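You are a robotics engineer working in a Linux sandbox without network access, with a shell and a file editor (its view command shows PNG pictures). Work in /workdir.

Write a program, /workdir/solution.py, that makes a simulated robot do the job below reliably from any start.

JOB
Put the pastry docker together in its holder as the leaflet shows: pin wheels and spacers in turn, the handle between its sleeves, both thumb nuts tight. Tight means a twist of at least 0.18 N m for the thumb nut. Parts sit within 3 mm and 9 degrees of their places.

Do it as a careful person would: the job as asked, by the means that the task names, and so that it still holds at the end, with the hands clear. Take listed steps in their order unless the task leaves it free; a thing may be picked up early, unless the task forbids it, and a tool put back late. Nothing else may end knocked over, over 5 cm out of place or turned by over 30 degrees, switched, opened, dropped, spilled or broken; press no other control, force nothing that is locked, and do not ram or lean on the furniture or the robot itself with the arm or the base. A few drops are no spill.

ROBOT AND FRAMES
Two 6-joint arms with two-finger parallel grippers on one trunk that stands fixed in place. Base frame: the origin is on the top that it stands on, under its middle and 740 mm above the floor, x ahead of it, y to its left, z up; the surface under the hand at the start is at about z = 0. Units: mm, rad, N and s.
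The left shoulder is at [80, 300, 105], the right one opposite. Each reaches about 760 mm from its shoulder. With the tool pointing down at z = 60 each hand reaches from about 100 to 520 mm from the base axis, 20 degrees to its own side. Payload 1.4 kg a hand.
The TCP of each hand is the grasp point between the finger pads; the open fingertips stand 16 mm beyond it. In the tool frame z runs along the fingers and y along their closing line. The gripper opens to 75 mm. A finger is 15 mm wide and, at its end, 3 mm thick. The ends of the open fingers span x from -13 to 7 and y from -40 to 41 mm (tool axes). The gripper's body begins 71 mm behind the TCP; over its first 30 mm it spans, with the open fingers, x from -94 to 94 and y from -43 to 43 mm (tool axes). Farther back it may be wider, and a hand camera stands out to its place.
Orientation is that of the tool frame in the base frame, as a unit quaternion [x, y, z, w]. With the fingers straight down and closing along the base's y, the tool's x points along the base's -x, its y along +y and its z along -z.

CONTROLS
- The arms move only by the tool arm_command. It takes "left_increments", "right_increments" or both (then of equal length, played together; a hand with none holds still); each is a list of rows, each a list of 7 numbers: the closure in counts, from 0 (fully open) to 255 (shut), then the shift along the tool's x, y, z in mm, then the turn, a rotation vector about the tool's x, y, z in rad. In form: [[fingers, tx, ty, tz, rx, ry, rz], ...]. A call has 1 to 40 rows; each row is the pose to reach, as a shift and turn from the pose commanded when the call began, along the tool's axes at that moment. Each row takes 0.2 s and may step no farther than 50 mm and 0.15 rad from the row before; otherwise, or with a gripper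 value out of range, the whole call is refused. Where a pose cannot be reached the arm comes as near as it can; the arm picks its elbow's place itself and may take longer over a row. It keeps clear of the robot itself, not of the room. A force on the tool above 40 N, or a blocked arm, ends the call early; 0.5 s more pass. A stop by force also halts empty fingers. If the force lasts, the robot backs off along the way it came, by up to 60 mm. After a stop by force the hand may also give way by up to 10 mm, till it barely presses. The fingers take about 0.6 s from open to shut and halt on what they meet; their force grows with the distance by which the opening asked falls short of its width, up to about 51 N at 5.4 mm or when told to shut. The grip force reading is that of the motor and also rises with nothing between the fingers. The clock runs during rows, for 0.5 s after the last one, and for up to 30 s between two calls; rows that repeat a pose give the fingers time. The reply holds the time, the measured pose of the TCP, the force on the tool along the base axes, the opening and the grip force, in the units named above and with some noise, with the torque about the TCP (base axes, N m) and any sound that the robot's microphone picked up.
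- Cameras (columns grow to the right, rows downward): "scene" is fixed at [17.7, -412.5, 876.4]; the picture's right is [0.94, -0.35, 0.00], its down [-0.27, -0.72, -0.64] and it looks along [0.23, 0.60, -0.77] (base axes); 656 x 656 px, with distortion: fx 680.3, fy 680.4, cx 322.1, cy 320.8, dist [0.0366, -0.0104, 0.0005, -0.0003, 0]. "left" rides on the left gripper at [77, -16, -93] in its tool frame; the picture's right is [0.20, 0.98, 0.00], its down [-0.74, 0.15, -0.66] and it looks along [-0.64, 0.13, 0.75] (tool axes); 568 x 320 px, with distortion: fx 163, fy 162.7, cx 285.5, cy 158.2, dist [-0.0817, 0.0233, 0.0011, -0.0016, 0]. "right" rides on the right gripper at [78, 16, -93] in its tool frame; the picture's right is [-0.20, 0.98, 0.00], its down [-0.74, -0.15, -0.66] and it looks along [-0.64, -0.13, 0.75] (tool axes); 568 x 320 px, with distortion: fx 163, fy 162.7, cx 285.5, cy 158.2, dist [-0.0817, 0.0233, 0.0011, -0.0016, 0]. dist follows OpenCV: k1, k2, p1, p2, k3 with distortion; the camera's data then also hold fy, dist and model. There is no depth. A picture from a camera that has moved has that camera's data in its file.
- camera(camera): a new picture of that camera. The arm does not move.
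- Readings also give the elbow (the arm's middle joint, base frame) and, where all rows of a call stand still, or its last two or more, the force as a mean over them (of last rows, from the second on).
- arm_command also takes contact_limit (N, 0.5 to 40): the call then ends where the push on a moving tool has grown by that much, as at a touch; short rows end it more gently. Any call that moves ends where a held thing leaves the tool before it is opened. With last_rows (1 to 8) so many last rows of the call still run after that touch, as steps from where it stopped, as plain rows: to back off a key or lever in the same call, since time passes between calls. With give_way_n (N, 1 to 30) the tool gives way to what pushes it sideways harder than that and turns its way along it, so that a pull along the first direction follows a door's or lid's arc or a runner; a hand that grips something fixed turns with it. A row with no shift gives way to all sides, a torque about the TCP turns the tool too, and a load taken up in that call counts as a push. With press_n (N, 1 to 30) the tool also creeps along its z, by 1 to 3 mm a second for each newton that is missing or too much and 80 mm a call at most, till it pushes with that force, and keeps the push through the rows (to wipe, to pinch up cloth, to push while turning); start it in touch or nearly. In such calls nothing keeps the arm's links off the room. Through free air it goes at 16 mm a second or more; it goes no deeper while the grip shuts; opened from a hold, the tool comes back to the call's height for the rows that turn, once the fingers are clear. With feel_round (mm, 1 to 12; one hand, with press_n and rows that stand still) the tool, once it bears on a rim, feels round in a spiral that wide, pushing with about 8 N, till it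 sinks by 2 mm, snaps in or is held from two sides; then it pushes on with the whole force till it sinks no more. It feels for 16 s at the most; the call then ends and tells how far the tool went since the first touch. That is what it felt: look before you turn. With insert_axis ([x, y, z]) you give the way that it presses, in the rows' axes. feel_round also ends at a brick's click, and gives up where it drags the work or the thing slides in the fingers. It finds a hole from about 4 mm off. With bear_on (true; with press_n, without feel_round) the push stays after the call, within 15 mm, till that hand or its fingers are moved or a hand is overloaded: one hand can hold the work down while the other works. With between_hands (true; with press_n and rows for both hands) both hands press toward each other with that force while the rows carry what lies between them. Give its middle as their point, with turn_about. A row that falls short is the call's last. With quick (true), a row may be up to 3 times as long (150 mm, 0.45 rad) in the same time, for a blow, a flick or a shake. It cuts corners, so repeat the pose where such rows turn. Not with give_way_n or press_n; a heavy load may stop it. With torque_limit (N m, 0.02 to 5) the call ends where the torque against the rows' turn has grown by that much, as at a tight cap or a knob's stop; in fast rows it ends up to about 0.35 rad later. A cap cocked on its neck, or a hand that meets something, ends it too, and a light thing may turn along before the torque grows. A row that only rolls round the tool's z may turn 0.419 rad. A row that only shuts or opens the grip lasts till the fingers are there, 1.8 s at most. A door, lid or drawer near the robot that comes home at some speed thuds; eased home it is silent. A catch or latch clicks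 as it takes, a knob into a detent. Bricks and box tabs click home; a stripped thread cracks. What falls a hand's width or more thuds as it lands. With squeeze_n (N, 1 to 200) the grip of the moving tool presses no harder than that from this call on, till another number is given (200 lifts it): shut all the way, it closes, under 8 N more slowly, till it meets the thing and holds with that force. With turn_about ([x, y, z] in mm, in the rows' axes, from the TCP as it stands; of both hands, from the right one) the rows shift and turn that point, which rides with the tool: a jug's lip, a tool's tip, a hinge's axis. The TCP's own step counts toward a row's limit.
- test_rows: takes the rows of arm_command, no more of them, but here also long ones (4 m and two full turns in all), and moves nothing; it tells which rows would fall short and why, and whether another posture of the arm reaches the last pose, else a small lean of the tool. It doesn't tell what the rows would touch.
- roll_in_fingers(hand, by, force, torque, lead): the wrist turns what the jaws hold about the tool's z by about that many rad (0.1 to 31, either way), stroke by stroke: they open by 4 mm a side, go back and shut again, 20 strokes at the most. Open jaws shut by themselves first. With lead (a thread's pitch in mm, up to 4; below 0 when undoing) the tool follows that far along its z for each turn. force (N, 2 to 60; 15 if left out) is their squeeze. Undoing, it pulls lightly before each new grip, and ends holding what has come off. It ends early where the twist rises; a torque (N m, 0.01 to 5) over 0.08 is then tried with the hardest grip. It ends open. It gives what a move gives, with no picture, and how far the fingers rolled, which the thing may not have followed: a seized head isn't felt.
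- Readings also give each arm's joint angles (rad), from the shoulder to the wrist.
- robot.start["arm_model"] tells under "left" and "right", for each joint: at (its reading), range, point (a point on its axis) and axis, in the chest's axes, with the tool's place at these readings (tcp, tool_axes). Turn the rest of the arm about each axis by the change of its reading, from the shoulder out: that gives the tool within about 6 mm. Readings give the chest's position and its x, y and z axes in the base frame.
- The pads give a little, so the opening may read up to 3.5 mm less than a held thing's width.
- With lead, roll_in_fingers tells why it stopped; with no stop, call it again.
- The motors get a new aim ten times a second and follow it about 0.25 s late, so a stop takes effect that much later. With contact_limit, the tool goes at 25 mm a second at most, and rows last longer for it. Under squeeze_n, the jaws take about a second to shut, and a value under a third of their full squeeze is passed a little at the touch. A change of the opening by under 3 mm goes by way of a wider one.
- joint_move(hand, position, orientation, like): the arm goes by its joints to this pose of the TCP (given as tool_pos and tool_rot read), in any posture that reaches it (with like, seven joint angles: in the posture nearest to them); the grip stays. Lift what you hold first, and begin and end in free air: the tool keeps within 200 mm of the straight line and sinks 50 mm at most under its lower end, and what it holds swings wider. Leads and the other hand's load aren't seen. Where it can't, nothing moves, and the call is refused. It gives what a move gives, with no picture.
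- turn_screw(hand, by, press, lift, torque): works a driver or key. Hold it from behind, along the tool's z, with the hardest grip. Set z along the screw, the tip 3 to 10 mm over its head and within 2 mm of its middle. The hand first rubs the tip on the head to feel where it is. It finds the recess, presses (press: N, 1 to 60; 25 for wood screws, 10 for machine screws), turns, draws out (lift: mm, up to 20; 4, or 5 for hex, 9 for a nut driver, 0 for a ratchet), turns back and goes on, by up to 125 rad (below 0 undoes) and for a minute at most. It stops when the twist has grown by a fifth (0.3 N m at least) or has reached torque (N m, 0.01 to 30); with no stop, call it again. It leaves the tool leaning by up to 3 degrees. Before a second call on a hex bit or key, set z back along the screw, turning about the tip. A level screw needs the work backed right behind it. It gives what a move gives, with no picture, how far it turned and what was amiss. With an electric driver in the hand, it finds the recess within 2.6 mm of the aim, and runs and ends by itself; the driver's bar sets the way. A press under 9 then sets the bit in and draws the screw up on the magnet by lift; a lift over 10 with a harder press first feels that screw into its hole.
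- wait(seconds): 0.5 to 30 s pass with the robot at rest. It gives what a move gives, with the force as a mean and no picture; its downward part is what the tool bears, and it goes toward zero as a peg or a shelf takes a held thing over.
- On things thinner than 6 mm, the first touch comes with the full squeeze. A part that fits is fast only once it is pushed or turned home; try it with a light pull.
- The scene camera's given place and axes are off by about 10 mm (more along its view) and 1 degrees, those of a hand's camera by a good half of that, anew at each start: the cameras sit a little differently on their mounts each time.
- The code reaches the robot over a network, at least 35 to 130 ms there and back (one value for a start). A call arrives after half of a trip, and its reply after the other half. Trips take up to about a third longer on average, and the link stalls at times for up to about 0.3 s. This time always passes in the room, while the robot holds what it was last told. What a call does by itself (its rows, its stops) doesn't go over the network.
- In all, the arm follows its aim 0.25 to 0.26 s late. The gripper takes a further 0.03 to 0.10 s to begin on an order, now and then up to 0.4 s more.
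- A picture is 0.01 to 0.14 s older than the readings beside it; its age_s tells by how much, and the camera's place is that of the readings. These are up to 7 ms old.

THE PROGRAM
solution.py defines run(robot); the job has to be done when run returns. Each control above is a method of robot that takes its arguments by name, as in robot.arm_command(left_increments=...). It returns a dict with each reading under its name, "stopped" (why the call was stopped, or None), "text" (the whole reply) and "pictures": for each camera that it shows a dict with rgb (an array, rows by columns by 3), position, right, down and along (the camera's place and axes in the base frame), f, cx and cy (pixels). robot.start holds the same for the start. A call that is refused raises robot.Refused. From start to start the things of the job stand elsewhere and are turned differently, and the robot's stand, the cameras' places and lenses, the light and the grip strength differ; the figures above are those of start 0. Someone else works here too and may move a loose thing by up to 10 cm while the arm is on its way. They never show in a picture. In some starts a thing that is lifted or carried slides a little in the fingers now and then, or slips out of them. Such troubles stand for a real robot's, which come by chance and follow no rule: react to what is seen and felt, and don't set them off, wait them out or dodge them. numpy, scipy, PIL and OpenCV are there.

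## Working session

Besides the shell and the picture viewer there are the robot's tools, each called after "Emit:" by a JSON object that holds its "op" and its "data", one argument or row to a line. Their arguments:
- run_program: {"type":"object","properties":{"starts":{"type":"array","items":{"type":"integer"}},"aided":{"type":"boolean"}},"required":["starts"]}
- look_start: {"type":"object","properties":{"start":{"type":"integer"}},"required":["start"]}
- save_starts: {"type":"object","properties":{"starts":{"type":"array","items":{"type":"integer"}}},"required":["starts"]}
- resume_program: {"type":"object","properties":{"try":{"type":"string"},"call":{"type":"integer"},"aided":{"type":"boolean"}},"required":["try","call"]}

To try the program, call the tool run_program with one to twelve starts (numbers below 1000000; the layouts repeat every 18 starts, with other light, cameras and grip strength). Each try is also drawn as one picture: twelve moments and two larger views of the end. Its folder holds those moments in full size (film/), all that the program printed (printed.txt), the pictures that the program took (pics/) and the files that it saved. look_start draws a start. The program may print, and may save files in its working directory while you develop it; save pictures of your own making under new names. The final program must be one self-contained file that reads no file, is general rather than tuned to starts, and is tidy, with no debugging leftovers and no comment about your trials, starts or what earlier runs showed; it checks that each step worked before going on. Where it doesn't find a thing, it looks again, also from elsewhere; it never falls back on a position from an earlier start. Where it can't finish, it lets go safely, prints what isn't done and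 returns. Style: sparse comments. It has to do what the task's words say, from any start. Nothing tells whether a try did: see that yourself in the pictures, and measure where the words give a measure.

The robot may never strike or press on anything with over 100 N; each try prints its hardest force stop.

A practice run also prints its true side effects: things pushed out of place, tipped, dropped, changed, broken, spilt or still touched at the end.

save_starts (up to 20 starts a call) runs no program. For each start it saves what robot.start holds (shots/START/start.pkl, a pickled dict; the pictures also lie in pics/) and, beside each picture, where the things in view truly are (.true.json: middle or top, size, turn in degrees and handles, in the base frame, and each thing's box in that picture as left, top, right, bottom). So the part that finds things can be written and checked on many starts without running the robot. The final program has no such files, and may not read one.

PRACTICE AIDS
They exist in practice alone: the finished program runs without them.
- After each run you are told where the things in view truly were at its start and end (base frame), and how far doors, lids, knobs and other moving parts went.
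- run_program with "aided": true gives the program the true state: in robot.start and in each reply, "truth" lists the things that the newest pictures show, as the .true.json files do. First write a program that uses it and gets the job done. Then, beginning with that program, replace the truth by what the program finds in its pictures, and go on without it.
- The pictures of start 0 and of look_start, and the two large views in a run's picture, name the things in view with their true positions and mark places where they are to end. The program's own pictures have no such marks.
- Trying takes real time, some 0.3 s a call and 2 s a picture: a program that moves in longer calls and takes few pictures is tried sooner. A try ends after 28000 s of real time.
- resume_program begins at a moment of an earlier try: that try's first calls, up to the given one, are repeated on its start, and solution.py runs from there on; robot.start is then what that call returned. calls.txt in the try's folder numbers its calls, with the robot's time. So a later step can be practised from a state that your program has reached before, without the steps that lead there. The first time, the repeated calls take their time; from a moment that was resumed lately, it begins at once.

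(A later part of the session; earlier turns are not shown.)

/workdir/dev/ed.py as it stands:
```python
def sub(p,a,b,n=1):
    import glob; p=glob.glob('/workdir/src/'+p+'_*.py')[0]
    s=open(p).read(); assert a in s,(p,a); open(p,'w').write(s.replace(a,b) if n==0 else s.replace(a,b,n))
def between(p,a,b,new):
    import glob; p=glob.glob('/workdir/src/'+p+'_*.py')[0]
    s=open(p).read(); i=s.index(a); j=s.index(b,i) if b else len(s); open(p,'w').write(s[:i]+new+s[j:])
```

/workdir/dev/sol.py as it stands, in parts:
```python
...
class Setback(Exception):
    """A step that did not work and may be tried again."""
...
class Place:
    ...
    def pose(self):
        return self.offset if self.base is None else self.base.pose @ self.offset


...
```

```bash
cd /workdir; cat src/i_job.py
```

```text
# The job

HEIGHTS = {"wheel": 14, "spacer": 12, "sleeve": 48, "handle": 24}
RINGS = ("wheel", "spacer", "sleeve")
STEPS = ([("frame", 0)] + [("wheel", AXLE), ("spacer", AXLE)] * 4 + [("wheel", AXLE)]
         + [("sleeve", BAR), ("handle", BAR), ("sleeve", BAR), ("plate", 0), ("nut", AXLE), ("nut", BAR)])
TAPS = [np.sqrt(tap) * spin(Z, 0.74 + 2.4 * tap)[:2, X] for tap in range(12)]
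TAP_SPACINGS = {"plate": (1.2, 1), "nut": (1.2, 1), "frame": (3, 1.2)}
TURNS = 6
TIGHT = 0.35


class Job:
    def __init__(self, robot):
        self.table = Table(robot)
        self.arms = self.table.arms
        self.done = 0
        self.places = []
        self.frame = None
        self.lost = None
        self.giver = self.stranded = None
        self.clear_height = 0
        self.unseen = []

    def lay_out(self):
        """Works out every part's seat; the frame stands in for itself until it is seated."""
        holders = [thing for thing in self.table.things if thing.kind == "holder"]
        if not holders:
            raise Setback("the holder was not found")
        seat = Place("frame", holders[0], shift(z=HOLDER_TOP), 15)
        self.frame = Thing("frame", seat.pose, np.diag([0.8, 0.8, 0.3, 0.012, 0.005, 0.02]))
        self.places, stacks = [seat], {AXLE: 5, BAR: 5}
        for kind, rod in STEPS[1:]:
            height = {"plate": SHOULDER, "nut": SHOULDER + 5}.get(kind) or stacks[rod]
            release = max(SHOULDER - height - 3, 0) if kind in RINGS else 0
            self.places.append(Place(kind, self.frame, shift(rod, 0, height), STUD_TOP - height, release))
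            if kind in HEIGHTS:
                stacks[rod] += HEIGHTS[kind]

    def loose(self, *kinds):
        return [thing for thing in self.table.things
                if thing.kind in kinds and thing.landmark and thing is not self.frame]

    def last_step(self, part):
        return max(step for step, place in enumerate(self.places) if place.kind == part.kind)

    def plan(self, parts, place, later=()):
        """The next move toward the place: part, arm, pick pose and where the part goes."""
        def obstacles(part, arm, ahead=True):
            gone = [thing for thing in self.table.things if ahead and thing.kind in gone_by_then]
            extra = [each for thing in later if ahead for each in thing.blocks]
            return self.table.obstacles(arm, [part] + gone) + extra

        gone_by_then = {thing.kind for thing in later} - {place.kind, "sleeve"}
        arms = [arm for arm in self.arms if arm.load is None]
        options = []
        for part in parts:
            score, arm, tool = best_transfer(arms, part.kind, part.pose, place, functools.partial(obstacles, part))
            options.append((score + 2 * (arm is self.table.active), part, arm, tool, place))
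        detours = [best_handover] * (place.kind == "frame") + [best_relay] if len(arms) == 2 else []
        for detour, part in itertools.product(detours, parts):
            if max(option[0] for option in options) < POOR:
                score, arm, tool, stop = detour(arms, part, place, functools.partial(obstacles, part))
                options.append((score, part, arm, tool, stop))
        best = max(options, key=lambda option: option[0])
        return best[1:] if best[0] > -np.inf else None

    def make_room(self):
        """Moves the parts that would be out of reach once the docker has grown."""
        for part in self.loose(*set(WIDTHS) - {"frame"}):
            last = self.last_step(part)
            later = [Thing(place.kind, place.pose, None) for place in self.places[:last]]
            try:
                self.empty_hands()
                _, arm, tool, stop = self.plan([part], self.places[last], later) or [None] * 4
                if stop is not None and stop.base is None:
                    self.pick(arm, part, tool)
                    self.set_down(arm, stop)
            except Setback:
                with contextlib.suppress(Setback):
                    self.recover()

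    def unblock(self, part):
        """Moves a neighbour of a part that cannot be taken, or else has the part looked for anew."""
        if any(arm.failures for arm in self.arms) or self.giver is not None:
            for arm in self.arms:
                arm.failures = []
            return
        for thing in self.loose(*WIDTHS):
            if thing is not part and clearance(thing.corners, 0, part.blocks) < 50:
                _, arm, tool, stop = best_relay(self.arms, thing, self.places[self.last_step(thing)],
                                                lambda arm, ahead=True: self.table.obstacles(arm, [thing]))
                if arm is not None:
                    self.pick(arm, thing, tool)
                    self.set_down(arm, stop)
                    return
        if clearance(part.corners, 0, self.table.leaflets) < 60:
            self.table.leaflets = [[*each[:3], -10, *each[4:]] for each in self.table.leaflets]
        self.table.things.remove(part)
        self.table.search(part.kind, part.middle)

    def pick(self, arm, part, tool):
        table = self.table
        aside = apply(inv(tool), part.middle)[Y] * (part.kind in ROUND)
        opening = min(OPENINGS[part.kind] + 2 * abs(aside), 75)
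        table.go(arm, arm.solve(shift(z=HOVER) @ tool), opening)
        before, view, self.clear_height = part.pose, table.look(arm), tool[Z, 3] + HOVER
        if not table.refind(part, view) and self.giver is None:
            table.things.remove(part)
            self.lost = part.kind, part.middle, [view]
            raise Setback(f"the {part.kind} is gone from its place")
        tool = (shift(*(part.pose - before)[:3, 3]) if part.upright else part.pose @ inv(before)) @ tool
        score = rate(arm, tool[None], [30, 1.5], table.obstacles(arm, [part]), opening)[0]
        if score == -np.inf or not arm.reaches(tool):
            arm.failures.append(arm.solve(tool))
            raise Setback(f"there is no room at the {part.kind}")
        above = shift(z=16 if part.kind == "frame" else part.corners[:, Z].max() + 18 - tool[Z, 3]) @ tool
        try:
            arm.slide(above)
            arm.settle(above, 1.2, 2)
            arm.slide(tool, contact_limit=24)
            arm.settle(tool, 0.7, 3)
            arm.set_fingers(0, squeeze_n=200)
            if not -4.5 - 7 * (part.kind == "handle") < arm.opening - WIDTHS[part.kind] < 4.5:
                raise Setback(f"the {part.kind} was missed")
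        except Setback:
            arm.set_fingers(opening)
            raise
        arm.load, arm.load_width = copy.copy(part), arm.opening
        arm.load.pose = inv(arm.tool()) @ part.pose
        if part.kind in ROUND:
            middle, axis = arm.load.middle, arm.load.pose[:3, Z]
            squared = twist(np.r_[middle * [1, 0, 1], np.cross([0, axis[Y], 0], axis)])
            arm.load.pose = squared @ shift(*-middle) @ arm.load.pose
        table.things.remove(part)
        if self.giver is None:
            arm.slide(shift(z=HOVER) @ tool, 22)
        else:
            self.hand_over(arm, part)

    def hold_out(self, arm, stop):
        """Keeps the load in the air for the other hand to take."""
        self.table.go(arm, arm.solve(stop.pose @ inv(arm.load.pose)))
        self.table.look(arm)
        self.check_hold(arm)
        self.table.things.append(copy.copy(arm.load))
        self.table.note(self.table.things[-1], arm.tool() @ arm.load.pose)
        self.giver, self.table.active = arm, None

    def hand_over(self, taker, part):
        giver, self.giver, giver.load = self.giver, None, None
        giver.set_fingers(OPENINGS[part.kind])
        self.table.things.append(part)
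        self.table.active = giver
        try:
            giver.slide(giver.tool() @ shift(z=-45))
            self.table.park(giver)
        except Setback:
            giver.rest, self.stranded = giver.posture, giver
        self.table.things.remove(part)
        self.table.active = taker

    def seat_pose(self, arm, place):
        """The tool pose that seats the load as it is held, and the stroke that is free there."""
        hold = inv(arm.load.pose)
        if place.kind in ROUND:
            hold = spin(Z, np.arctan2(hold[X, Y], hold[Y, Y])) @ hold
        scores, tools, strokes = rate_places(arm, place, hold[None], self.table.obstacles(arm))
        turn = norm(untwist(inv(arm.tool()) @ tools[0])[:, 3:], axis=1)
        best = np.argmax(scores[0] + 4 * (turn < 0.13))
        if scores[0, best] == -np.inf:
            raise Setback(f"the {place.kind} is held awkwardly")
        return tools[0, best], strokes[0, best] * AZIMUTH

    def line_up(self, arm, place, doubt=False):
        """Brings the load over the place and measures both; gives what seat_pose gives."""
        looked = False
        for _ in range(5):
            goal, stroke = self.seat_pose(arm, place)
            hover = shift(z=place.heights[0]) @ goal
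            miss = untwist(inv(arm.tool()) @ hover)
            if norm(miss[:3]) > 12 or norm(miss[3:]) > 0.2:
                self.table.go(arm, arm.solve(hover))
            elif looked:
                self.clear_height = hover[Z, 3]
                return goal, stroke
            self.check_hold(arm)
            self.table.look(arm, doubt and not looked)
            looked = True
        raise Setback(f"the {place.kind} could not be lined up")

    @staticmethod
    def check_hold(arm):
        if not arm.holds:
            raise Setback(f"the {arm.load.kind} slipped out")

    def release(self, arm):
        self.check_hold(arm)
        part, arm.load = arm.load, None
        arm.set_fingers(min(WIDTHS[part.kind] + 16, 75))
        return part

    def set_down(self, arm, stop):
        goal, drop = self.line_up(arm, stop)[0], stop.heights[-1]
        if arm.sink(goal, drop - 1, 3) > drop + 8:
            self.table.clutter += Thing(stop.kind, stop.pose, None).blocks
            raise Setback("something is in the way")
        part = self.release(arm)
        self.table.note(part, shift(*(arm.tool() - goal)[:2, 3]) @ stop.pose)
        self.table.things.append(part)
        arm.slide(shift(z=HOVER) @ goal, 22)

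    @staticmethod
    def approach(arm, place, goal, offset):
        """Puts the load just over its rod, off by ahead and aside as the camera sees it."""
        goal = shift(*spin(Z, heading(goal))[:2, :2] @ offset) @ goal
        above = shift(z=place.entry + 3) @ goal
        arm.slide(above)
        arm.settle(above, 0.5)
        return goal

    def insert(self, arm, place):
        """Feels a ring over its rod's shoulder, and any other part down to its seat."""
        aim, enough = (place.entry - 22, place.entry - 19.5) if place.kind in RINGS else (0.5, 4)
        for tried, tap in enumerate(TAPS):
            goal, _ = self.line_up(arm, place, tried == 3)
            goal = self.approach(arm, place, goal, tap * TAP_SPACINGS.get(place.kind, (2.5, 1.2)))
            height = arm.sink(goal, aim, 6 if place.kind == "frame" else 4)
            if aim + 1 < height < place.entry - 4:
                height = arm.sink(goal, aim, 5, (1.2, 2, 3))
            if height < enough:
                return goal
            arm.slide(shift(z=place.heights[0] - height) @ arm.tool())
        raise Setback(f"the {place.kind} would not go on")

    def lower(self, arm, goal):
        """Takes a ring down its rod as far as the hand has room."""
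        heights = np.arange(arm.over(goal), 1.5, -3)
        postures = arm.solve(shift(z=heights) @ goal)
        free = np.logical_and.accumulate(arm.gap(postures, self.table.obstacles(arm), arm.opening + 14) > 4)
        if free.sum() > 1:
            arm.follow(arm.line(shift(z=heights[free][-1]) @ goal, 10), contact_limit=20)

    def start_nut(self, arm, place):
        """Feels the stud's end with the nut's face, then turns the nut till it drops over it."""
        goal = self.approach(arm, place, self.line_up(arm, place)[0], (0, 6.5))
        arm.sink(goal, place.entry - 8, 3)
        end = arm.height
        for tried, tap in enumerate(TAPS):
            arm.slide(shift(z=place.heights[0] - arm.over(goal)) @ arm.tool())
            goal, stroke = self.line_up(arm, place, tried == 3)
            goal = self.approach(arm, place, goal, tap * TAP_SPACINGS["nut"])
            arm.sink(goal, place.entry - 1, 3)
            axis, start = shift(*apply(arm.tool(), arm.load.middle)), arm.tool()
            arm.swing(axis, start, -stroke, press_n=3, insert_axis=arm.down)
            if arm.height < end - 2.7:
                place.turned = stroke / (2 * np.pi)
                return arm.tool()
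            arm.swing(axis, start, 0)
        raise Setback("the nut would not go on")

    def fit_part(self, arm, place):
        goal = self.start_nut(arm, place) if place.screwed else self.insert(arm, place)
        if place.kind in RINGS:
            self.lower(arm, goal)
        self.enter(self.release(arm), place)
        if place.kind == "frame" or abs(goal[Z, Y]) > 0.5:
            arm.slide(arm.tool() @ shift(z=-45), 22)
        else:
            arm.slide(shift(z=place.heights[0] + 4) @ goal, 22)

    def enter(self, part, place):
        """Counts a part as being at its place, till a look says otherwise."""
        part.pose, part.landmark = shift(z=TURNS * place.screwed) @ place.pose, False
        place.part = self.frame if place.kind == "frame" else part
        self.table.things.append(place.part)

    def confirm(self, place):
        """Checks by sight that the part is at its place and, if in doubt, that it is not on the table."""
        table, part = self.table, place.part
        doubted, place.doubted = place.doubted, False
        seen = table.sees(part)
        if doubted or not seen:
            table.things.remove(part)
            if table.search(part.kind, part.middle, everywhere=False) or (doubted and not seen):
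                place.part = None
                raise Setback(f"the {part.kind} fell off")
            table.things.append(part)
        if not seen:
            self.unseen.append(part.kind)

    def screw(self, place):
        """Runs the nut down in strokes till it is tight."""
        table, before = self.table, place.pose
        arm, goal, stroke = best_screwing(self.arms, place, lambda arm: table.obstacles(arm, [place.part]),
                                          table.active)
        self.clear_height = goal[Z, 3] + place.heights[0] + 8
        table.go(arm, arm.solve(shift(z=place.heights[0] + 8) @ goal), 42)
        table.look(arm)
        goal, axis, drag = place.pose @ inv(before) @ goal, shift(*place.pose[:3, 3]), []
        arm.slide(shift(z=TURNS + 1) @ goal)
        tight = False
        try:
            while not tight:
                place.part.pose = shift(z=max(TURNS - place.turned, 0)) @ place.pose
                home = place.part.pose @ inv(place.pose) @ goal
                arm.set_fingers(37)
                arm.swing(axis, home, 0, 22 * DEG, quick=True)
                arm.settle(home, 1.3, 2)
                arm.set_fingers(0, squeeze_n=25)
                if abs(arm.opening - WIDTHS["nut"]) > 4:
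                    place.doubted = True
                    raise Setback("the nut was missed")
                if place.turned > TURNS + 3:
                    self.take_back(place)
                    raise Setback("the nut turns without taking")
                if arm.swing(axis, home, -stroke, torque_limit=0.25):
                    tight = self.tighten(arm, axis, home, stroke, np.median(drag or [0.1]))
                else:
                    drag.append(arm.reading("wrist_torque")[Z])
                place.turned -= untwist(arm.tool() @ inv(home))[5] / (2 * np.pi)
        finally:
            arm.set_fingers(42)
        if place.turned < TURNS - 2.5:
            arm.failures.append(arm.posture)
            raise Setback("the nut binds before it is down")
        place.part.pose = place.pose
        arm.slide(shift(z=place.heights[0] + 4) @ arm.tool(), 22)

    def take_back(self, place):
        """A nut that never gets tight is upside down on its stud, and so still a loose part."""
        nut, place.part, place.turned = place.part, None, 0
        self.table.note(nut, place.pose @ flip("nut"))
        nut.landmark = True

    @staticmethod
    def tighten(arm, axis, home, stroke, drag):
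        """Turns on in small steps; tells whether the twist has grown by enough beyond the drag."""
        arm.set_fingers(0, squeeze_n=200)
        twists = [0]
        for angle in np.arange(untwist(arm.tool() @ inv(home))[5], -stroke, -3 * DEG):
            arm.swing(axis, home, angle - 3 * DEG)
            twists.append(arm.reading("wrist_torque")[Z] - drag)
            if min(twists[-2:]) > TIGHT or min(twists[-6:]) > 0.8 * TIGHT:
                return True
        return False

    def recover(self, place=None):
        """Gets the hand up and clear after a setback, and finds what has been lost."""
        arm = self.table.active
        if arm is None:
            return
        if arm.load is not None:
            arm.set_fingers(0)
            if not arm.holds:
                part, arm.load = arm.load, None
                arm.set_fingers(OPENINGS[part.kind])
                if place and place.kind == part.kind and apart(arm.tool() @ part.pose, place.pose) < 10:
                    self.enter(part, place)
                    place.doubted = True
                else:
                    self.lost = part.kind, arm.tool()[:3, 3], []
        up = shift(z=max(self.clear_height - arm.tool()[Z, 3], 10)) @ arm.tool()
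        if arm.chain.margin(arm.solve(up)) > 0:
            arm.slide(up)
        if self.lost is not None:
            lost, self.lost = self.lost, None
            self.table.search(*lost)

    def empty_hands(self):
        """Lays down whatever is held, from a little height only if there is no other way."""
        if self.giver is not None:
            self.table.things.remove(*self.loose("frame"))
            self.giver = None
        for arm in [arm for arm in self.arms if arm.load is not None]:
            kind, hold, blocks = arm.load.kind, inv(arm.load.pose)[None], self.table.obstacles(arm)
            stops = (Place(kind, None, pose, 0, drop) for drop in (0, 5, 20) for rest in RESTS[kind]
                     for pose in free_spots(kind, rest, arm.tool()[:3, 3], blocks))
            stop = next((stop for stop in stops if rate_places(arm, stop, hold, blocks)[0].max() > 4), None)
            if stop is None:
                raise Setback(f"there is nowhere to put the {kind} down")
            self.set_down(arm, stop)

    def fetch(self, place):
        """Picks up a part for the place; gives the arm and where it is to bring the part."""
        if self.stranded is not None:
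            stranded, self.stranded = self.stranded, None
            self.table.park(stranded)
        if not self.loose(place.kind) and not self.table.search(place.kind, place.pose[:3, 3]):
            raise Setback(f"no {place.kind} was found")
        parts = self.loose(place.kind)
        parts = [part for part in parts if apart(part.pose, place.pose) < 10] or parts
        move = self.plan(parts, place)
        if move is None:
            self.unblock(parts[0])
            raise Setback(f"no way was found to take the {place.kind}")
        part, arm, tool, stop = move
        self.pick(arm, part, tool)
        return arm, stop

    def advance(self, place):
        """Brings a part to the place, or nearer to it."""
        arm, stop = self.table.active, place
        if arm is not None and arm.load is not None and arm.load.kind != place.kind:
            self.empty_hands()
        if arm is None or arm.load is None:
            arm, stop = self.fetch(place)
        if stop is place:
            self.fit_part(arm, place)
        elif stop.pose[Z, 3] > 40:
            self.hold_out(arm, stop)
        else:
            self.set_down(arm, stop)

    def mount(self, place):
        setbacks, started = [], self.table.link.reply["time"]
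        for _ in range(14):
            if self.table.link.reply["time"] > started + 1200:
                break
            try:
                if place.part is None:
                    self.advance(place)
                if place.part is not None:
                    self.confirm(place)
                    if place.screwed:
                        self.screw(place)
                        self.confirm(place)
                    return
            except Setback as setback:
                setbacks.append(setback)
                with contextlib.suppress(Setback):
                    self.recover(place)
                    if len(setbacks) % 2 == 0:
                        self.empty_hands()
        raise setbacks[-1] if setbacks else Setback(f"the {place.kind} did not get to its place")

    def prepare(self):
        self.table.survey()
        self.table.park(self.table.active)
        self.lay_out()
        self.make_room()

    def work(self):
        self.prepare()
        for place in self.places:
            self.mount(place)
            self.done += 1

    def withdraw(self):
        self.empty_hands()
        if self.table.active is not None:
            self.table.park(self.table.active)


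def run(robot):
    job = Job(robot)
    try:
        job.work()
    except Setback as setback:
        print(f"Stopped: {setback}.")
        print("Not fitted:", ", ".join(kind for kind, _ in STEPS[job.done:]))
    if job.unseen:
        print("Fitted by touch, but not seen in place:", ", ".join(job.unseen))
    try:
        job.withdraw()
    except Setback as setback:
        print(f"The hand could not be put aside: {setback}.")
```

```bash
cd /workdir; cat src/g_table.py src/h_plan.py; cat dev/r7.py
```

```text
# The work place

INNER_STANCES = [(0, 210, 330, 15, 0, 70), (-5, 300, 340, 25, 0, 45), (0, 210, 330, 15, 0, 0),
                 (-10, 230, 360, 25, -30, 80), (-15, 310, 330, 20, -20, 95),
                 (-45, 260, 350, 20, -25, 90), (-50, 330, 350, 30, 0, 40), (-70, 220, 330, 15, 0, 0),
                 (-35, 190, 300, 5, 0, 0), (-68, 300, 350, 20, 25, -90),
                 (-45, 330, 330, 20, 20, -95), (-25, 300, 330, 15, 25, -90),
                 (-20, 230, 360, 25, 30, -80)]
OUTER_STANCES = [(20, 230, 360, 25, -30, 80), (25, 300, 330, 15, -20, 90), (35, 200, 300, 5, 0, 0),
                 (55, 300, 330, 15, -25, 90), (70, 220, 330, 15, 0, 0), (85, 250, 350, 20, -25, 90)]
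STANDS = {"frame": ("board", ON_BOARD), "plate": ("rack", shift(z=13))}


class Table(Scene):
    """Knows what stands where, and moves the arms among it to look."""

    def __init__(self, robot):
        self.link = Link(robot)
        super().__init__([Arm(self.link, side) for side in ("left", "right")])
        self.leaflets, self.clutter = [block(930, 0, 900, 0, 1000, 3000, 0, 0.25)], []
        self.footings = [block(*arm.chain.base[:2], 20, 0, 72, 200) for arm in self.arms]
        self.floor = 85
        self.sides = [-420, 420]
        self.active = None

    def obstacles(self, arm, without=()):
        blocks = [block(0, 0, 900, 30), block(0, 0, 70, 60), block(1190, 0, 900, 0, 1000, 3000)]
        for other in self.arms:
            if arm not in (None, other):
                blocks += other.blocks(other.rest if other.load is None else other.posture)
        blocks += [block(0, side + np.sign(side) * 500, 900, 0, 3000, 1000) for side in self.sides]
        things = [each for thing in self.things if thing not in without for each in thing.blocks]
        return blocks + self.footings + self.leaflets + self.clutter + things

    def go(self, arm, posture, opening=None):
        if self.active not in (None, arm):
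            self.park(self.active)
        self.active = arm
        arm.travel(posture, self.obstacles(arm) + [block(0, 0, self.floor, 0, 3000, 3000)], opening)

    def stances(self, arm, rows, room=12):
        """Those of the stances, mirrored to the arm's side, that are free."""
        mirror = [arm.outward, 1, 1, 1, arm.outward, arm.outward]
        postures = np.array([arm.chain.stance(*np.multiply(row, mirror)) for row in rows])
        return list(postures[arm.gap(postures, self.obstacles(arm), 75) > room])

    def park(self, arm):
        free = self.stances(arm, [(swing, 170, 340, 10, 0, 0) for swing in range(60, -21, -20)])
        if not free:
            raise Setback("no room to put the arm aside")
        self.go(arm, free[0])
        arm.rest, self.active = free[0], None

    def picture(self, arm):
        self.link.call("wait", seconds=0.6)
        return View(arm, self.link.call("camera", camera=arm.side)["pictures"][arm.side])

    def sweep(self, arm, postures):
        views = []
        for posture in postures:
            with contextlib.suppress(Setback):
                self.go(arm, posture, (75, 30)[len(views) % 2])
                views.append(self.picture(arm))
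        return views

    def missing(self):
        return [kind for kind, count in COUNTS.items()
                if sum(thing.kind == kind for thing in self.things) < count]

    def widen(self):
        """The arms may go a little beyond the outermost part: the walls are farther."""
        spots = np.array([thing.corners[:, Y].mean() for thing in self.things] + [0])
        self.sides = [min(self.sides[0], spots.min() - 200), max(self.sides[1], spots.max() + 125)]

    def take_stock(self, kinds):
        top = TopMap(self.views)
        self.leaflets = top.leaflets()
        for kind in kinds:
            self.things += top.find(kind, self.things, clear_of(self.leaflets + self.footings))
        self.register(self.views, (2.5, 2, 1.5, 1))
        self.clutter = top.clutter(self.things, self.leaflets + self.footings)
        self.widen()

    def survey(self):
        """Calibrates both arms and finds the parts, from pictures taken all over the table."""
        self.park(self.arms[0])
        for arm in self.arms[::-1]:
            views = self.sweep(arm, self.stances(arm, INNER_STANCES))
            if len(views) < 8:
                raise Setback("the table could not be looked over")
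            self.views += views
            self.tips += [(views[first], fingertips(views[first::2])) for first in (0, 1)]
        self.bootstrap()
        self.take_stock([kind for kind in COUNTS if kind not in ("frame", "plate")])
        self.things = []
        self.take_stock(COUNTS)
        visited = []
        for arm in self.arms * 3:
            outermost = max([thing.middle[Y] * arm.outward for thing in self.things], default=0)
            fresh = [posture for posture in self.stances(arm, OUTER_STANCES)
                     if not any(np.allclose(posture, other) for other in visited)]
            if fresh and (self.missing() or outermost > 480):
                visited += fresh
                self.views += self.sweep(arm, fresh)
                self.register(self.views, (3, 1.5))
                self.take_stock(self.missing())
        self.views, self.calibrated, self.floor = [], True, 0
        found, self.things = self.things, []
        for thing in found:
            self.add(thing)

    def add(self, thing):
        """Takes a newly found thing into account, and the stand that it may lie on."""
        self.note(thing, thing.pose)
        self.things.append(thing)
        self.clutter = [each for each in self.clutter if norm(each[:2] - thing.middle[:2]) > thing.shape.radius]
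        if thing.kind in STANDS:
            kind, seat = STANDS[thing.kind]
            pose = thing.pose @ inv(seat)
            if norm(pose[Z, 2:] - [1, 0]) < 4 and all(other.kind != kind for other in self.things):
                self.things.append(Thing(kind, pose, flat_play(pose, 1.5, 0.02)))
        self.widen()

    @staticmethod
    def note(thing, pose):
        thing.hold_at(pose, flat_play(pose, 0.6, 0.01))
        thing.doubts = 1

    def look(self, arm, doubt=False):
        """A picture that fixes where the hand truly is, and how it holds its load."""
        view = self.picture(arm)
        if arm.load is not None:
            self.measure_load(view, arm.load, doubt)
            view.cover_hand(arm.load.bodies)
        self.register([view], (4, 2.5, 1.5, 1))
        arm.local = view.pose @ inv(arm.camera(view.posture)[0])
        return view

    @staticmethod
    def measure_load(view, load, doubt):
        """Fits the load near its last known hold, and farther off if that fails or is in doubt."""
        close = copy.copy(view)
        close.pose, close.clear = view.arm.mount, view.without([])
        hand = Thing(None, shift(), None)
        hand.shape = Shape()
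        for body in hand_bodies(view.opening):
            hand.shape.solid(body)
        pads, own = adjoint(inv(load.pose) @ shift(z=9)), np.eye(6)[:, 5:]
        spins = {"wheel": 0.15, "nut": 0.03, "spacer": 1e-3, "sleeve": 1e-3}
        best = None
        middle, tumbles = shift(*load.middle), (-45, 45, 90) * (doubt and load.kind in ROUND)
        for slide, pivot, angle in [(1.5, 0.04, 0), (5, 0.2, 0)] + [(3, 0.25, angle) for angle in tumbles]:
            play = np.hstack([pads * [slide, 0.4, slide, 0.015, pivot, 0.015], own * spins.get(load.kind, 0)])
            trial = Thing(load.kind, middle @ spin(Y, angle * DEG) @ inv(middle) @ load.pose, play)
            trial.search([close], [hand], 1200)
            trial.support = trial.fit([close], [hand])
            if best is None or trial.support > best.support + 0.06:
                best = trial
            if best.support > 0.38 and not doubt:
                break
        load.pose = with_bore(best.pose, [close]) if load.kind == "handle" else best.pose
        load.support = best.support

    def refind(self, thing, view):
        """Fits a thing anew near its known place; tells whether it can be taken to be there."""
        others = [other for other in self.things if other is not thing]
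        hidden = len(view.outline(thing, others)) < 30
        if not hidden:
            trials = [(thing.pose, 2), (thing.pose, 6)]
            if thing.kind in ROUND and not (thing.upright and thing.doubts):
                trials += [(shift(*thing.middle[:2]) @ spin(Z, yaw * DEG) @ rest, 6)
                           for rest, step in zip(RESTS[thing.kind], (180, 30)) for yaw in range(0, 180, step)]
            found = max((examine(thing.kind, pose, [view], others, spread) for pose, spread in trials),
                        key=lambda each: each.support + 0.08 * each.upright)
            thing.support = found.support
            if found.support > (0.3 if thing.kind == "frame" else 0.37):
                self.note(thing, found.pose)
                return True
        thing.doubts += 1
        return thing.doubts <= 1 + hidden

    def tour(self, near):
        """Pictures from high up, taken one after the other, first those that show the spot near."""
        stops = [(arm, posture) for arm in self.arms if arm.load is None
                 for posture in self.stances(arm, INNER_STANCES + OUTER_STANCES)]

        def distance(stop):
            camera = stop[0].camera(stop[1])[0]
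            spot = camera[:3, 3] - camera[:3, Z] * camera[Z, 3] / min(camera[Z, Z], -0.7) / 2
            return norm((spot - near)[:2]) + 120 * (stop[0] is not self.active)

        while stops:
            arm, posture = stops.pop(np.argmin([distance(stop) for stop in stops]))
            with contextlib.suppress(Setback):
                self.go(arm, posture, 75)
                yield self.look(arm)

    def sees(self, thing):
        """Whether the nearest hand, or else a few pictures from high up, show the thing at its place."""
        others = [other for other in self.things if other is not thing]
        near = [] if self.active is None else [self.look(self.active)]
        for view in itertools.chain(near, itertools.islice(self.tour(thing.middle), 3)):
            thing.support = examine(thing.kind, thing.pose, [view], others, 1, 1).support
            if thing.support > SEEN:
                return True
        return False

    def lookalikes(self, kind):
        """Blocks of the stands and larger strangers, whose edges could be taken for this kind."""
        stands = [stand for owner, (stand, _) in STANDS.items() if owner != kind]
        return ([each for thing in self.things if thing.kind in stands for each in thing.blocks]
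                + [each for each in self.clutter if norm(each[4:6]) > 2 * SHAPES[kind].radius + 15])

    def search(self, kind, near, views=(), everywhere=True):
        """Looks for a thing that is gone from its place, first close by; tells whether it was found."""
        def close(points):
            return norm((points - near)[..., :2], axis=-1) < 180

        def merit(thing):
            return thing.support - 0.1 * (not close(thing.middle))

        views, tour, found = list(views), self.tour(near), []
        tall = [thing for thing in self.things if thing.middle[Z] > 30]
        for count, wide in [(2, False), (2, False), (4, everywhere)] + [(4, True)] * 8 * everywhere:
            fresh = list(itertools.islice(tour, count))
            if fresh:
                views += fresh
                area = close(MAP) | (clear_of(self.lookalikes(kind)) & wide)
                area &= clear_of(self.leaflets + self.footings)
                found += TopMap(views[-12:], tall).find(kind, self.things, area, True)
            if any(merit(thing) > CLEARLY_SEEN for thing in found):
                break
        found = [thing for thing in found if everywhere or thing.support > 0.5]
        if found:
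            best = max(found, key=merit)
            self.add(best)
            best.doubts -= int(close(best.middle))
        return bool(found)


# Planning

def grip(point, tilt, pad, turn=np.eye(4)):
    """The tool's pose in a part's frame, with the pad's point (x, z) at this point of the part."""
    return shift(*point) @ turn @ spin(Y, -tilt * DEG) @ DOWN @ shift(-pad[0], 0, -pad[1])


TILTS = {24: 0, 32: 0.5, 16: 0.5, 40: 3, 6: 3, -12: 5, -28: 7, 52: 7}
FLAT_TILTS = {58: 9, 66: 10, 76: 11, 88: 13, 102: 15, 116: 15, -58: 12, -72: 13, -88: 15, -102: 16, -116: 16}
ASKEW = [(7, grip((0, 0, 7), tilt, (1, 13.5), spin(X, lean * DEG)))
         for tilt in (32, 42) for lean in (-10, 10)]
SIDEWAYS = spin(X, np.pi / 2) @ spin(Z, -np.pi / 2)
GRIPS = {
    "wheel": [(cost, grip((0, 0, 7.5), tilt, (0, 10.5))) for tilt, cost in TILTS.items()],
    "spacer": [(cost, grip((0, 0, 7), tilt, (1, 11.5))) for tilt, cost in (TILTS | FLAT_TILTS).items()] + ASKEW,
    "nut": [(cost, grip((0, 0, 9), tilt, (2, 11.5))) for tilt, cost in TILTS.items()]
           + [(cost, grip((0, 0, 7), tilt, (2, 11))) for tilt, cost in FLAT_TILTS.items()] + ASKEW,
    "sleeve": [(cost + extra, grip((0, 0, height), tilt, (-2, 6)))
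               for tilt, cost in TILTS.items() for height, extra in ((28, 0), (18, 1.5))]
              + [(cost, grip((0, 0, 28), tilt, (1, 10.5))) for tilt, cost in FLAT_TILTS.items()],
    "handle": [(cost, grip((0, 0, 15), tilt, (-1, 7), spin(Z, turn)))
               for tilt, cost in {-28: 1, -20: 0, -12: 1, 8: 1, 20: 1, 28: 0, 35: 1}.items() for turn in (0, np.pi)]
              + [(7 + abs(lean) / 6, grip((22, 0, 12.2), tilt, (1, 6.5 + abs(lean) / 5.5), spin(X, lean * DEG)))
                 for lean in (0, -12, 12, -19, 19, -26, 26) for tilt in (-20, -10, 0)]
              + [(20 + abs(tilt - 20) / 15 + along / 5 - abs(lean) / 8,
                  grip((along, 0, 12.2), tilt, (1, 8.5 + (45 - abs(45 - abs(lean))) / 7),
                       spin(X, lean * DEG) @ spin(Z, turn)))
                 for lean in (0, -18, 18, -65, 65, -77, 77, 90) for turn in (0, np.pi)
                 for tilt in (-15, 5, 20, 35) for along in (48, 74)],
    "plate": [(cost + extra + abs(lean) / 2, grip((0, 0, 2.5), tilt, pad, spin(X, lean * DEG)))
              for tilt, cost in TILTS.items() for lean in (0, -12, 12, -18, 18)
              for pad, extra in (((0, 9.5), 0), ((1, 11.5), 2), ((3, 13.8), 6))[:3 - bool(lean)]],
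    "frame": [(abs(tilt - 40) / 5 + pad[1] / 3 + extra,
               grip((BAR, 0, height), tilt, pad, spin(Z, turn) @ SIDEWAYS))
              for tilt in (12, 26, 33, 40, 47) for pad in ((-2, 6), (1, 10)) for turn in (0, np.pi)
              for height, extra in ((45, 0), (80, 10))]
             + [(0, grip((AXLE, 0, 114), tilt, (-2, 6), spin(Z, turn * DEG)))
                for tilt in (12, 28) for turn in range(-90, 91, 30)]}
WIDTHS = {"wheel": 52, "spacer": 21.5, "sleeve": 22, "nut": 25, "handle": 22.5, "plate": 29.5,
          "frame": 10}
OPENINGS = {"wheel": 75, "spacer": 42, "sleeve": 44, "nut": 45, "handle": 34, "plate": 41, "frame": 32}
AZIMUTH = 15 * DEG
HOVER, SWEEP = 65, 20
POOR, DETOUR = 16, 8


def flip(kind):
    middle = shift(z=SHAPES[kind].centre[Z])
    return middle @ spin(X, np.pi) @ inv(middle)


def turns(kind):
    """The turns that leave a part as it was."""
    step = AZIMUTH if kind in ROUND else np.pi if kind == "plate" else 2 * np.pi
    ways = spin(Z, np.arange(0, 6.28, step))
    return ways if kind in ("nut", "frame") else np.concatenate([ways, flip(kind) @ ways])


class Place:
    """Where a part is to go: an offset from another thing, and the way down to there."""

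    def __init__(self, kind, base, offset, entry, release=0.0):
        self.kind, self.base, self.offset, self.entry = kind, base, offset, entry
        self.heights = [entry + (9 if entry > 0 else HOVER), max(entry, release), release]
        self.screwed = kind == "nut" and entry > 0
        self.part, self.doubted = None, False
        self.turned = 0

    @property
    def pose(self):
        return self.offset if self.base is None else self.base.pose @ self.offset


def rate(arm, tools, heights, blocks, opening):
    """How good each tool pose is to come down to, and minus infinity where it cannot be done."""
    postures = arm.solve(shift(z=np.reshape(heights, (-1,) + (1,) * (tools.ndim - 2)) + 3) @ tools)
    hand = hand_balls(opening, arm.drawn_mount[:3, 3])
    lowest = (apply(tools, hand[:, :3])[..., Z] - hand[:, 3]).min(-1) + min(heights)
    margin = arm.chain.margin(postures).min(0)
    for failure in arm.failures:
        margin[(np.abs(postures - failure).max(-1) < 0.14).any(0)] = -1
    postures[:, (lowest < -0.5) | (margin < 0.02)] = np.nan
    gap = arm.gap(postures, blocks, opening).min(0)
    strain = np.abs(postures[0, ..., 4:]).sum(-1) + 3 * np.maximum(-0.7 - postures[-1, ..., 2], 0)
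    risk = 3 * np.maximum(5 - gap, 0) + 200 * np.maximum(0.09 - margin, 0)
    return np.where(gap > 0, np.minimum(gap, 14) + 20 * np.minimum(margin, 0.25) - 2 * strain - risk, -np.inf)


def rate_picks(arm, kind, pose, grips, blocks):
    """Scores and tool poses by grip and turn. In a corner, one finger may sweep a small part in."""
    tools = pose @ turns(kind) @ grips[:, None]
    scores = rate(arm, tools, [HOVER, 30, 0], blocks, OPENINGS[kind])
    if kind in ("spacer", "nut") and scores.max() < 8 and norm(pose[:2, 3] - arm.chain.base[:2]) < 160:
        beside = np.hstack([tools @ shift(y=side * SWEEP) for side in (-1, 1)])
        scores = np.hstack([scores, rate(arm, beside, [HOVER, 30, 0], blocks, 75) - 3])
        tools = np.hstack([tools, beside])
    return scores, tools


def rate_places(arm, place, grips, blocks):
    """Like rate_picks; also for how many steps of azimuth the hand can then turn clockwise."""
    tools = place.pose @ turns(place.kind) @ grips[:, None]
    scores = rate(arm, tools, place.heights, blocks, WIDTHS[place.kind] + 14)
    strokes = np.zeros(scores.shape, int)
    if place.screwed:
        ahead = np.array([np.roll(scores, step, 1) for step in range(8)])
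        worst = np.minimum.accumulate(ahead)[3:] + 3 * np.arange(5)[:, None, None]
        scores, strokes = worst.max(0), worst.argmax(0) + 3
    return scores, tools, strokes


def best_transfer(arms, kind, pose, place, obstacles):
    """The best way to bring a part straight to the place: its score, the arm and the pick pose."""
    costs, grips = map(np.array, zip(*GRIPS[kind]))
    costs = costs if place.entry else np.minimum(costs, 10)
    best = -np.inf, None, None
    for arm in arms:
        blocks = obstacles(arm)
        scores, tools = rate_picks(arm, kind, pose, grips, blocks)
        usable = np.isfinite(scores.max(1))
        if usable.any():
            ends = rate_places(arm, place, grips[usable], blocks)[0].max(1)
            scores = scores[usable] + (ends - costs[usable])[:, None]
            if scores.max() > best[0]:
                best = scores.max(), arm, tools[usable][np.unravel_index(scores.argmax(), scores.shape)]
    return best


def best_screwing(arms, place, obstacles, active):
    """The arm, tool pose and stroke that are best for turning a nut that sits on its stud."""
    costs, grips = map(np.array, zip(*GRIPS["nut"]))
    options = []
    for arm in arms:
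        scores, tools, strokes = rate_places(arm, place, grips, obstacles(arm))
        scores += 4 * (arm is active) - costs[:, None]
        best = np.unravel_index(scores.argmax(), scores.shape)
        options.append((scores[best], arm, tools[best], strokes[best] * AZIMUTH))
    score, arm, tool, stroke = max(options, key=lambda option: option[0])
    if score == -np.inf:
        raise Setback("there is no room to turn the nut")
    return arm, tool, stroke


def free_spots(kind, rest, near, blocks):
    """Resting poses for a part on open table, the handiest first."""
    spots = grid(range(170, 440, 45), range(-405, 590, 45)).T
    spots = spots[np.argsort(norm((spots - [280, near[Y]]) * [1.5, 1], axis=1))]
    rest = shift(z=-apply(rest, SHAPES[kind].corners)[:, Z].min()) @ rest
    yaws = [0] if Thing(kind, rest, None).upright else np.arange(0, 6.28 / (1 + (kind == "plate")), np.pi / 4)
    for spot, yaw in itertools.product(spots, yaws):
        pose = shift(*spot) @ spin(Z, yaw) @ rest
        if clearance(Thing(kind, pose, None).balls[:, :3], 0, blocks) > 35:
            yield pose


def best_relay(arms, part, place, obstacles):
    """A free spot on the way to the place, with the arm and pick pose that get the part there."""
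    grips = np.array([tool for _, tool in GRIPS[part.kind]])
    present = functools.partial(obstacles, ahead=False)
    able = [arm for arm in arms if rate_picks(arm, part.kind, part.pose, grips, present(arm))[0].max() > -np.inf]
    near = (part.middle + place.pose[:3, 3]) / 2
    rest = max(RESTS[part.kind], key=lambda rest: rest[Z, :3] @ part.pose[Z, :3])
    spots = free_spots(part.kind, rest, near, present(None) + obstacles(None))
    best = -np.inf, None, None, None
    for tried, pose in enumerate(itertools.islice(spots, 80 * bool(able))):
        stop = Place(part.kind, None, pose, 0)
        onward = best_transfer(arms, part.kind, pose, place, obstacles)[0]
        if onward - DETOUR > best[0]:
            there, arm, tool = best_transfer(able, part.kind, part.pose, stop, present)
            best = max(best, (min(there, onward) - DETOUR, arm, tool, stop), key=lambda option: option[0])
        if best[0] > 18 - tried / 2:
            break
    return best


def best_handover(arms, part, place, obstacles):
    """Like best_relay, with a pose in the air at which the other arm can take the part."""
    grips = np.array([tool for _, tool in GRIPS[part.kind]])
    best = -np.inf, None, None, None
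    for giver, taker in (arms, arms[::-1]):
        blocks, others = obstacles(giver), obstacles(taker)
        picks, tools = rate_picks(giver, part.kind, part.pose, grips, blocks)
        usable = np.flatnonzero(np.isfinite(picks[:, 0]))
        for z, x, y, yaw in grid((55, 85), (260, 320), (40, -30), np.arange(-5, 6) / 2).T:
            pose = shift(x, y * taker.outward, z) @ spin(Z, yaw - np.pi / 2)
            if not len(usable) or clearance(Thing(part.kind, pose, None).corners, 0, blocks) < 15:
                continue
            there = rate(giver, pose @ grips[usable], [20, 0], blocks, 30) + picks[usable, 0]
            for score, way in zip(there, usable):
                if score - DETOUR > best[0] + 1:
                    crowded = others + giver.blocks(giver.solve(pose @ grips[way]))
                    onward = best_transfer([taker], part.kind, pose, place, lambda _: crowded)[0]
                    if min(score, onward) - DETOUR > best[0] + 1:
                        best = min(score, onward) - DETOUR, giver, tools[way, 0], Place(part.kind, None, pose, 0)
    return best
STEPS = [("frame", 0), ("spacer", AXLE), ("sleeve", BAR), ("plate", 0), ("nut", AXLE)]
class Enough(Exception): pass
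_call = Link.call
def call(s, *a, **k):
    if len(s.robot.log) > 640: raise Enough()
    return _call(s, *a, **k)
Link.call = call
_ji = Job.__init__
def _j(s, robot): _ji(s, robot); JOB.append(s)
Job.__init__ = _j
_pick = Job.pick; DROPPED = set()
def pick(J, arm, part, tool):
    _pick(J, arm, part, tool)
    if J.done and J.done not in DROPPED and part.kind == STEPS[J.done][0]:
        DROPPED.add(J.done); now_ = arm.tool()
        k = (int(abs(J.places[0].pose[0, 3]) * 100) + J.done) % 2
        for a in ((30, -30, 20, -20, 0), (8, -8, 0))[k]:
            goal = now_ @ spin(Y, a * DEG)
            if arm.gap(arm.solve(goal)[None], J.table.obstacles(arm), 50)[0] > 8: break
        with contextlib.suppress(Setback): arm.slide(goal)
        say('DROP', part.kind, a, arm.tool()[:3, 3]); arm.set_fingers(OPENINGS[part.kind]); arm.set_fingers(0)
        for t in J.loose(part.kind): t.landmark = False
        raise Setback('let go')
Job.pick = pick
def retest(J, place, sign):
    T = J.table; before = place.pose
    arm, goal, stroke = best_screwing(J.arms, place, lambda arm: T.obstacles(arm, [place.part]), T.active)
    axis = shift(*place.pose[:3, 3]); goal = axis @ spin(Z, -stroke / 2) @ inv(axis) @ goal
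    T.go(arm, arm.solve(shift(z=place.heights[0] + 8) @ goal), 42); T.look(arm)
    goal, axis = place.pose @ inv(before) @ goal, shift(*place.pose[:3, 3])
    arm.slide(goal); arm.settle(goal, 1, 2); out = []
    for a in (-4, -2, 0): arm.swing(axis, goal, sign * a * DEG); out.append('%.2f' % arm.reading('wrist_torque')[2])
    arm.set_fingers(0, squeeze_n=200); out.append('|')
    for a in range(2, 26, 2):
        arm.swing(axis, goal, sign * a * DEG); out.append('%.0f:%.2f' % (np.degrees(untwist(arm.tool() @ inv(goal))[5]), arm.reading('wrist_torque')[2]))
    say('RETEST', sign, ' '.join(out)); arm.set_fingers(42); arm.slide(shift(z=place.heights[0] + 4) @ arm.tool(), 22)
def experiment(robot):
    J = Job(robot); T = J.table; T.survey(); T.park(T.active); J.lay_out()
    for place in J.places:
        try: J.mount(place)
        except Setback as e:
            say('GAVE UP', place.kind, e); print('gave up', place.kind)
            with contextlib.suppress(Setback): J.empty_hands()
        J.done += 1
    for place, sign in zip(J.places[-1:], (1 if J.places[0].pose[1, 3] > 100 else -1,)):
        if place.part is not None: retest(J, place, sign)
    J.withdraw()
@logged
def run(robot):
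    try: experiment(robot)
    except Enough: print('enough')
    except Exception: traceback.print_exc(file=sys.stdout)
    finally: finish(robot)
```

```bash
cd /workdir/dev; python3 - <<'E'
from ed import *
sub('i', '''            raise Setback(f"the {part.kind} is gone from its place")
''', '''            raise Setback(f"the {part.kind} is gone from its place")
        if part.pose[:3, Z] @ before[:3, Z] < 0.95:
            raise Setback(f"the {part.kind} lies otherwise than it seemed")
''')
E
cd ..; cat src/f_find.py | sed -n 1,60p; cat dev/dry.py; grep -n "def upright" -A6 src/*.py
```

```text
# Finding things

SEEN, CLEARLY_SEEN = 0.42, 0.55
CELL = 2.5
MAP = np.stack(np.meshgrid(np.arange(60, 680, CELL), np.arange(-720, 900, CELL), 8.0,
                           indexing="ij"), -1)[:, :, 0]
COUNTS = {"holder": 1, "frame": 1, "plate": 1, "handle": 1, "wheel": 5, "spacer": 4,
          "sleeve": 2, "nut": 2}
TONES = {"spacer": BLUE, "sleeve": BLACK, "nut": BLACK, "handle": RED}
RESTS = {"wheel": [shift()], "holder": [shift()],
         "spacer": [shift(), shift(0, -6, 11) @ ON_SIDE],
         "sleeve": [shift(), shift(0, -24, 11.3) @ ON_SIDE],
         "nut": [shift(), shift(0, -7, 12.4) @ ON_SIDE],
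         "handle": [shift(-59), shift(-59, -12, 12) @ ON_SIDE],
         "plate": [shift(z=13), shift()],
         "frame": [shift(0, -64, 15) @ spin(X, -94.8 * DEG) @ spin(Z, turn) for turn in (0, np.pi)]}


def footprint(corners, size):
    rim = cv2.convexHull((corners[:, ::-1] * 16).round().astype(np.int32))
    return cv2.fillConvexPoly(np.zeros(size, np.float32), rim, 1, shift=4)


def grown(mask, cells):
    return cv2.dilate(mask, cv2.getStructuringElement(cv2.MORPH_ELLIPSE, (2 * cells + 1,) * 2))


def covered(things, cells):
    mask = np.zeros(MAP.shape[:2], np.float32)
    for thing in things:
        mask += footprint((thing.corners - MAP[0, 0])[:, :2] / CELL, mask.shape)
    return grown(mask, cells) > 0


def clear_of(blocks, room=5):
    return clearance(MAP[:, :, None], 0, blocks) > room


def patches(mask):
    count, labels = cv2.connectedComponents(mask.astype(np.uint8))
    return [MAP[labels == label] for label in range(1, count)]


def best_views(views, thing, count=4):
    corners, middle = thing.corners, thing.middle
    sharpness = [view.locate(corners)[1].mean() ** 3 * view.pose[Z, 3]
                 / norm(view.pose[:3, 3] - middle) ** 2 for view in views]
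    return [views[i] for i in np.argsort(sharpness)[::-1][:count]
            if sharpness[i] > max(0.4 * max(sharpness), 3e-4)]


def with_bore(handle, views):
    """The handle's pose, rolled so that its bore lies where the pictures show a hole in its head."""
    rolls = shift(z=12) @ spin(X, np.arange(4) * np.pi / 2)
    spots = np.insert(np.vstack([circle(7, 20), rectangle(17, 17, 3)]), 2, 11.7, 1)
    votes = [0, 0]
    for view, (turn, face) in itertools.product(views, enumerate(handle @ rolls)):
        eye = apply(inv(face), view.pose[:3, 3]) - [0, 0, 11.7]
"""Dry run of the job logic from a checkpoint with a kinematic fake robot and no vision."""
from ck import *
import random,os
os.chdir('/tmp'); open('trace.txt','w')
import sol
G=vars(sol); exec(open('/workdir/dev/harness.py').read(),G); 
class FakeBot:
    Refused=KeyError
    def __init__(s): s.log=[0]; s.t=0
    def setup(s,J): s.J=J; s.reply=dict(J.table.link.reply); s.reply['text']=''; s.slip=SLIP
    def wait(s,**k): s.log.append(0); return s.reply
    def test_rows(s,**k): s.log.append(0); return dict(text='every row is in reach')
    def arm_command(s,press_n=None,insert_axis=None,torque_limit=None,quick=False,squeeze_n=None,contact_limit=None,**k):
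        s.log.append(0); (name,rows),=k.items(); side=name[:-11]; J=s.J; arm=[a for a in J.arms if a.side==side][0]; rows=np.array(rows); assert len(rows)<=40 and np.isfinite(rows).all()
        T=twist(np.vstack([np.zeros(6),rows[:,1:]])); d=untwist(inv(T[:-1])@T[1:]); f=3 if quick else 1
        assert norm(d[:,:3],axis=1).max()<=50*f and norm(d[:,3:],axis=1).max()<=.15*f,('step',np.abs(d).max(0))
        r=s.reply=dict(s.reply); r['stopped']=None; r['time']+=.2*len(rows)+.6; place=J.places[min(J.done,15)]
        pose=arm.read_pose@T[-1]; tq=.07
        if torque_limit and place.turned>5.8: pose=arm.read_pose@T[len(T)//2]; r['stopped']='torque'
        elif squeeze_n is None and place.turned>5.8 and len(rows)<3: tq=.6
        if press_n and arm.load is not None:
            p=arm.tool(arm.chain.solve(pose))@arm.load.pose; z=min(apply(p,arm.load.shape.corners)[:,2]); floor=0
            if norm((p-place.pose)[:2,3])<15: floor=min(apply(place.pose,arm.load.shape.corners)[:,2])+((11 if norm((p-place.pose)[:2,3])>2.5 else 6) if place.screwed else 0)
            pose=pose@shift(*np.array(insert_axis)*min(z-floor,2.5*len(rows)))
        q=arm.chain.solve(pose); ja=np.zeros(7); ja[arm.chain.joints]=q*arm.chain.signs+Chain.REST; r[side+'_joint angles']=ja; r[side+'_wrist_torque']=[0,0,tq]
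        w=75-rows[-1,0]/3.4
        if rows[-1,0]==255:
            if r[side+'_grip_width']>1 and getattr(s,side,0)!=255:
                t=min([t for t in J.table.things if t.kind in WIDTHS],key=lambda t:norm(t.balls[:,:3]-arm.tool()[:3,3],axis=1).min()+.3*norm(t.middle-arm.tool()[:3,3])*(t.kind in ROUND)-(12 if t.kind==place.kind else 0)); w=WIDTHS[t.kind]
            else: w=r[side+'_grip_width']
            if arm.load is not None and not press_n and len(rows)>4 and w>1 and random.random()<s.slip: w=0; r['stopped']='left the tool'
        setattr(s,side,rows[-1,0]); r[side+'_grip_width']=w
        return r
class V: sightings={}; pose=None
def look(T,arm,doubt=False): T.link.robot.log+=[0,0]; arm.load is not None and setattr(arm.load,'support',1); return V()
def search(T,kind,near,views=(),everywhere=0):
    import itertools; p=random.choice(list(itertools.islice(free_spots(kind,random.choice(RESTS[kind]) if FALL else RESTS[kind][0],near,T.obstacles(None)),10))); t=Thing(kind,p,None); T.note(t,t.pose); T.things.append(t); return True
Table.look=look; Table.refind=lambda T,t,v:True; Table.search=search
class E: support=.9
G['examine']=lambda *a:E
exec(open('/workdir/dev/tracing.py').read().replace("; checkpoint(J, str(J.done))",""),G)
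SLIP=float(sys.argv[2]) if len(sys.argv)>2 else 0; FALL=len(sys.argv)>3; random.seed(1)
run=sys.argv[1]; J=getjob(run,'0' if int(run.split('.')[0])>=25 else 'survey'); bot=FakeBot(); T=J.table; T.link.robot=bot
fresh=dict(clear_height=0,unseen=[],giver=None)
for k,v in fresh.items(): J.__dict__.setdefault(k,v)
for a in T.arms: a.failures=[]
J.lay_out(); bot.setup(J); G['JOB'].append(J); t=time.time()
J.prepare=J.make_room
try: J.work()
except Setback as e: print('STOP',e)
J.withdraw(); print(run,'done',J.done,G['now'](J),'%.0fs'%(time.time()-t)); print('\n'.join(l[:100] for l in G['OUT'] if 'SETBACK' in l))
src/e_scene.py:38:    def upright(self):
src/e_scene.py-39-        return self.kind in ROUND and abs(self.pose[Z, Z]) > 0.8
src/e_scene.py-40-
src/e_scene.py-41-    @property
src/e_scene.py-42-    def bodies(self):
src/e_scene.py-43-        bodies = [self.shape.corners] if self.kind in ("wheel", "handle") else self.shape.bodies
src/e_scene.py-44-        return [apply(self.pose, body) for body in bodies]
```

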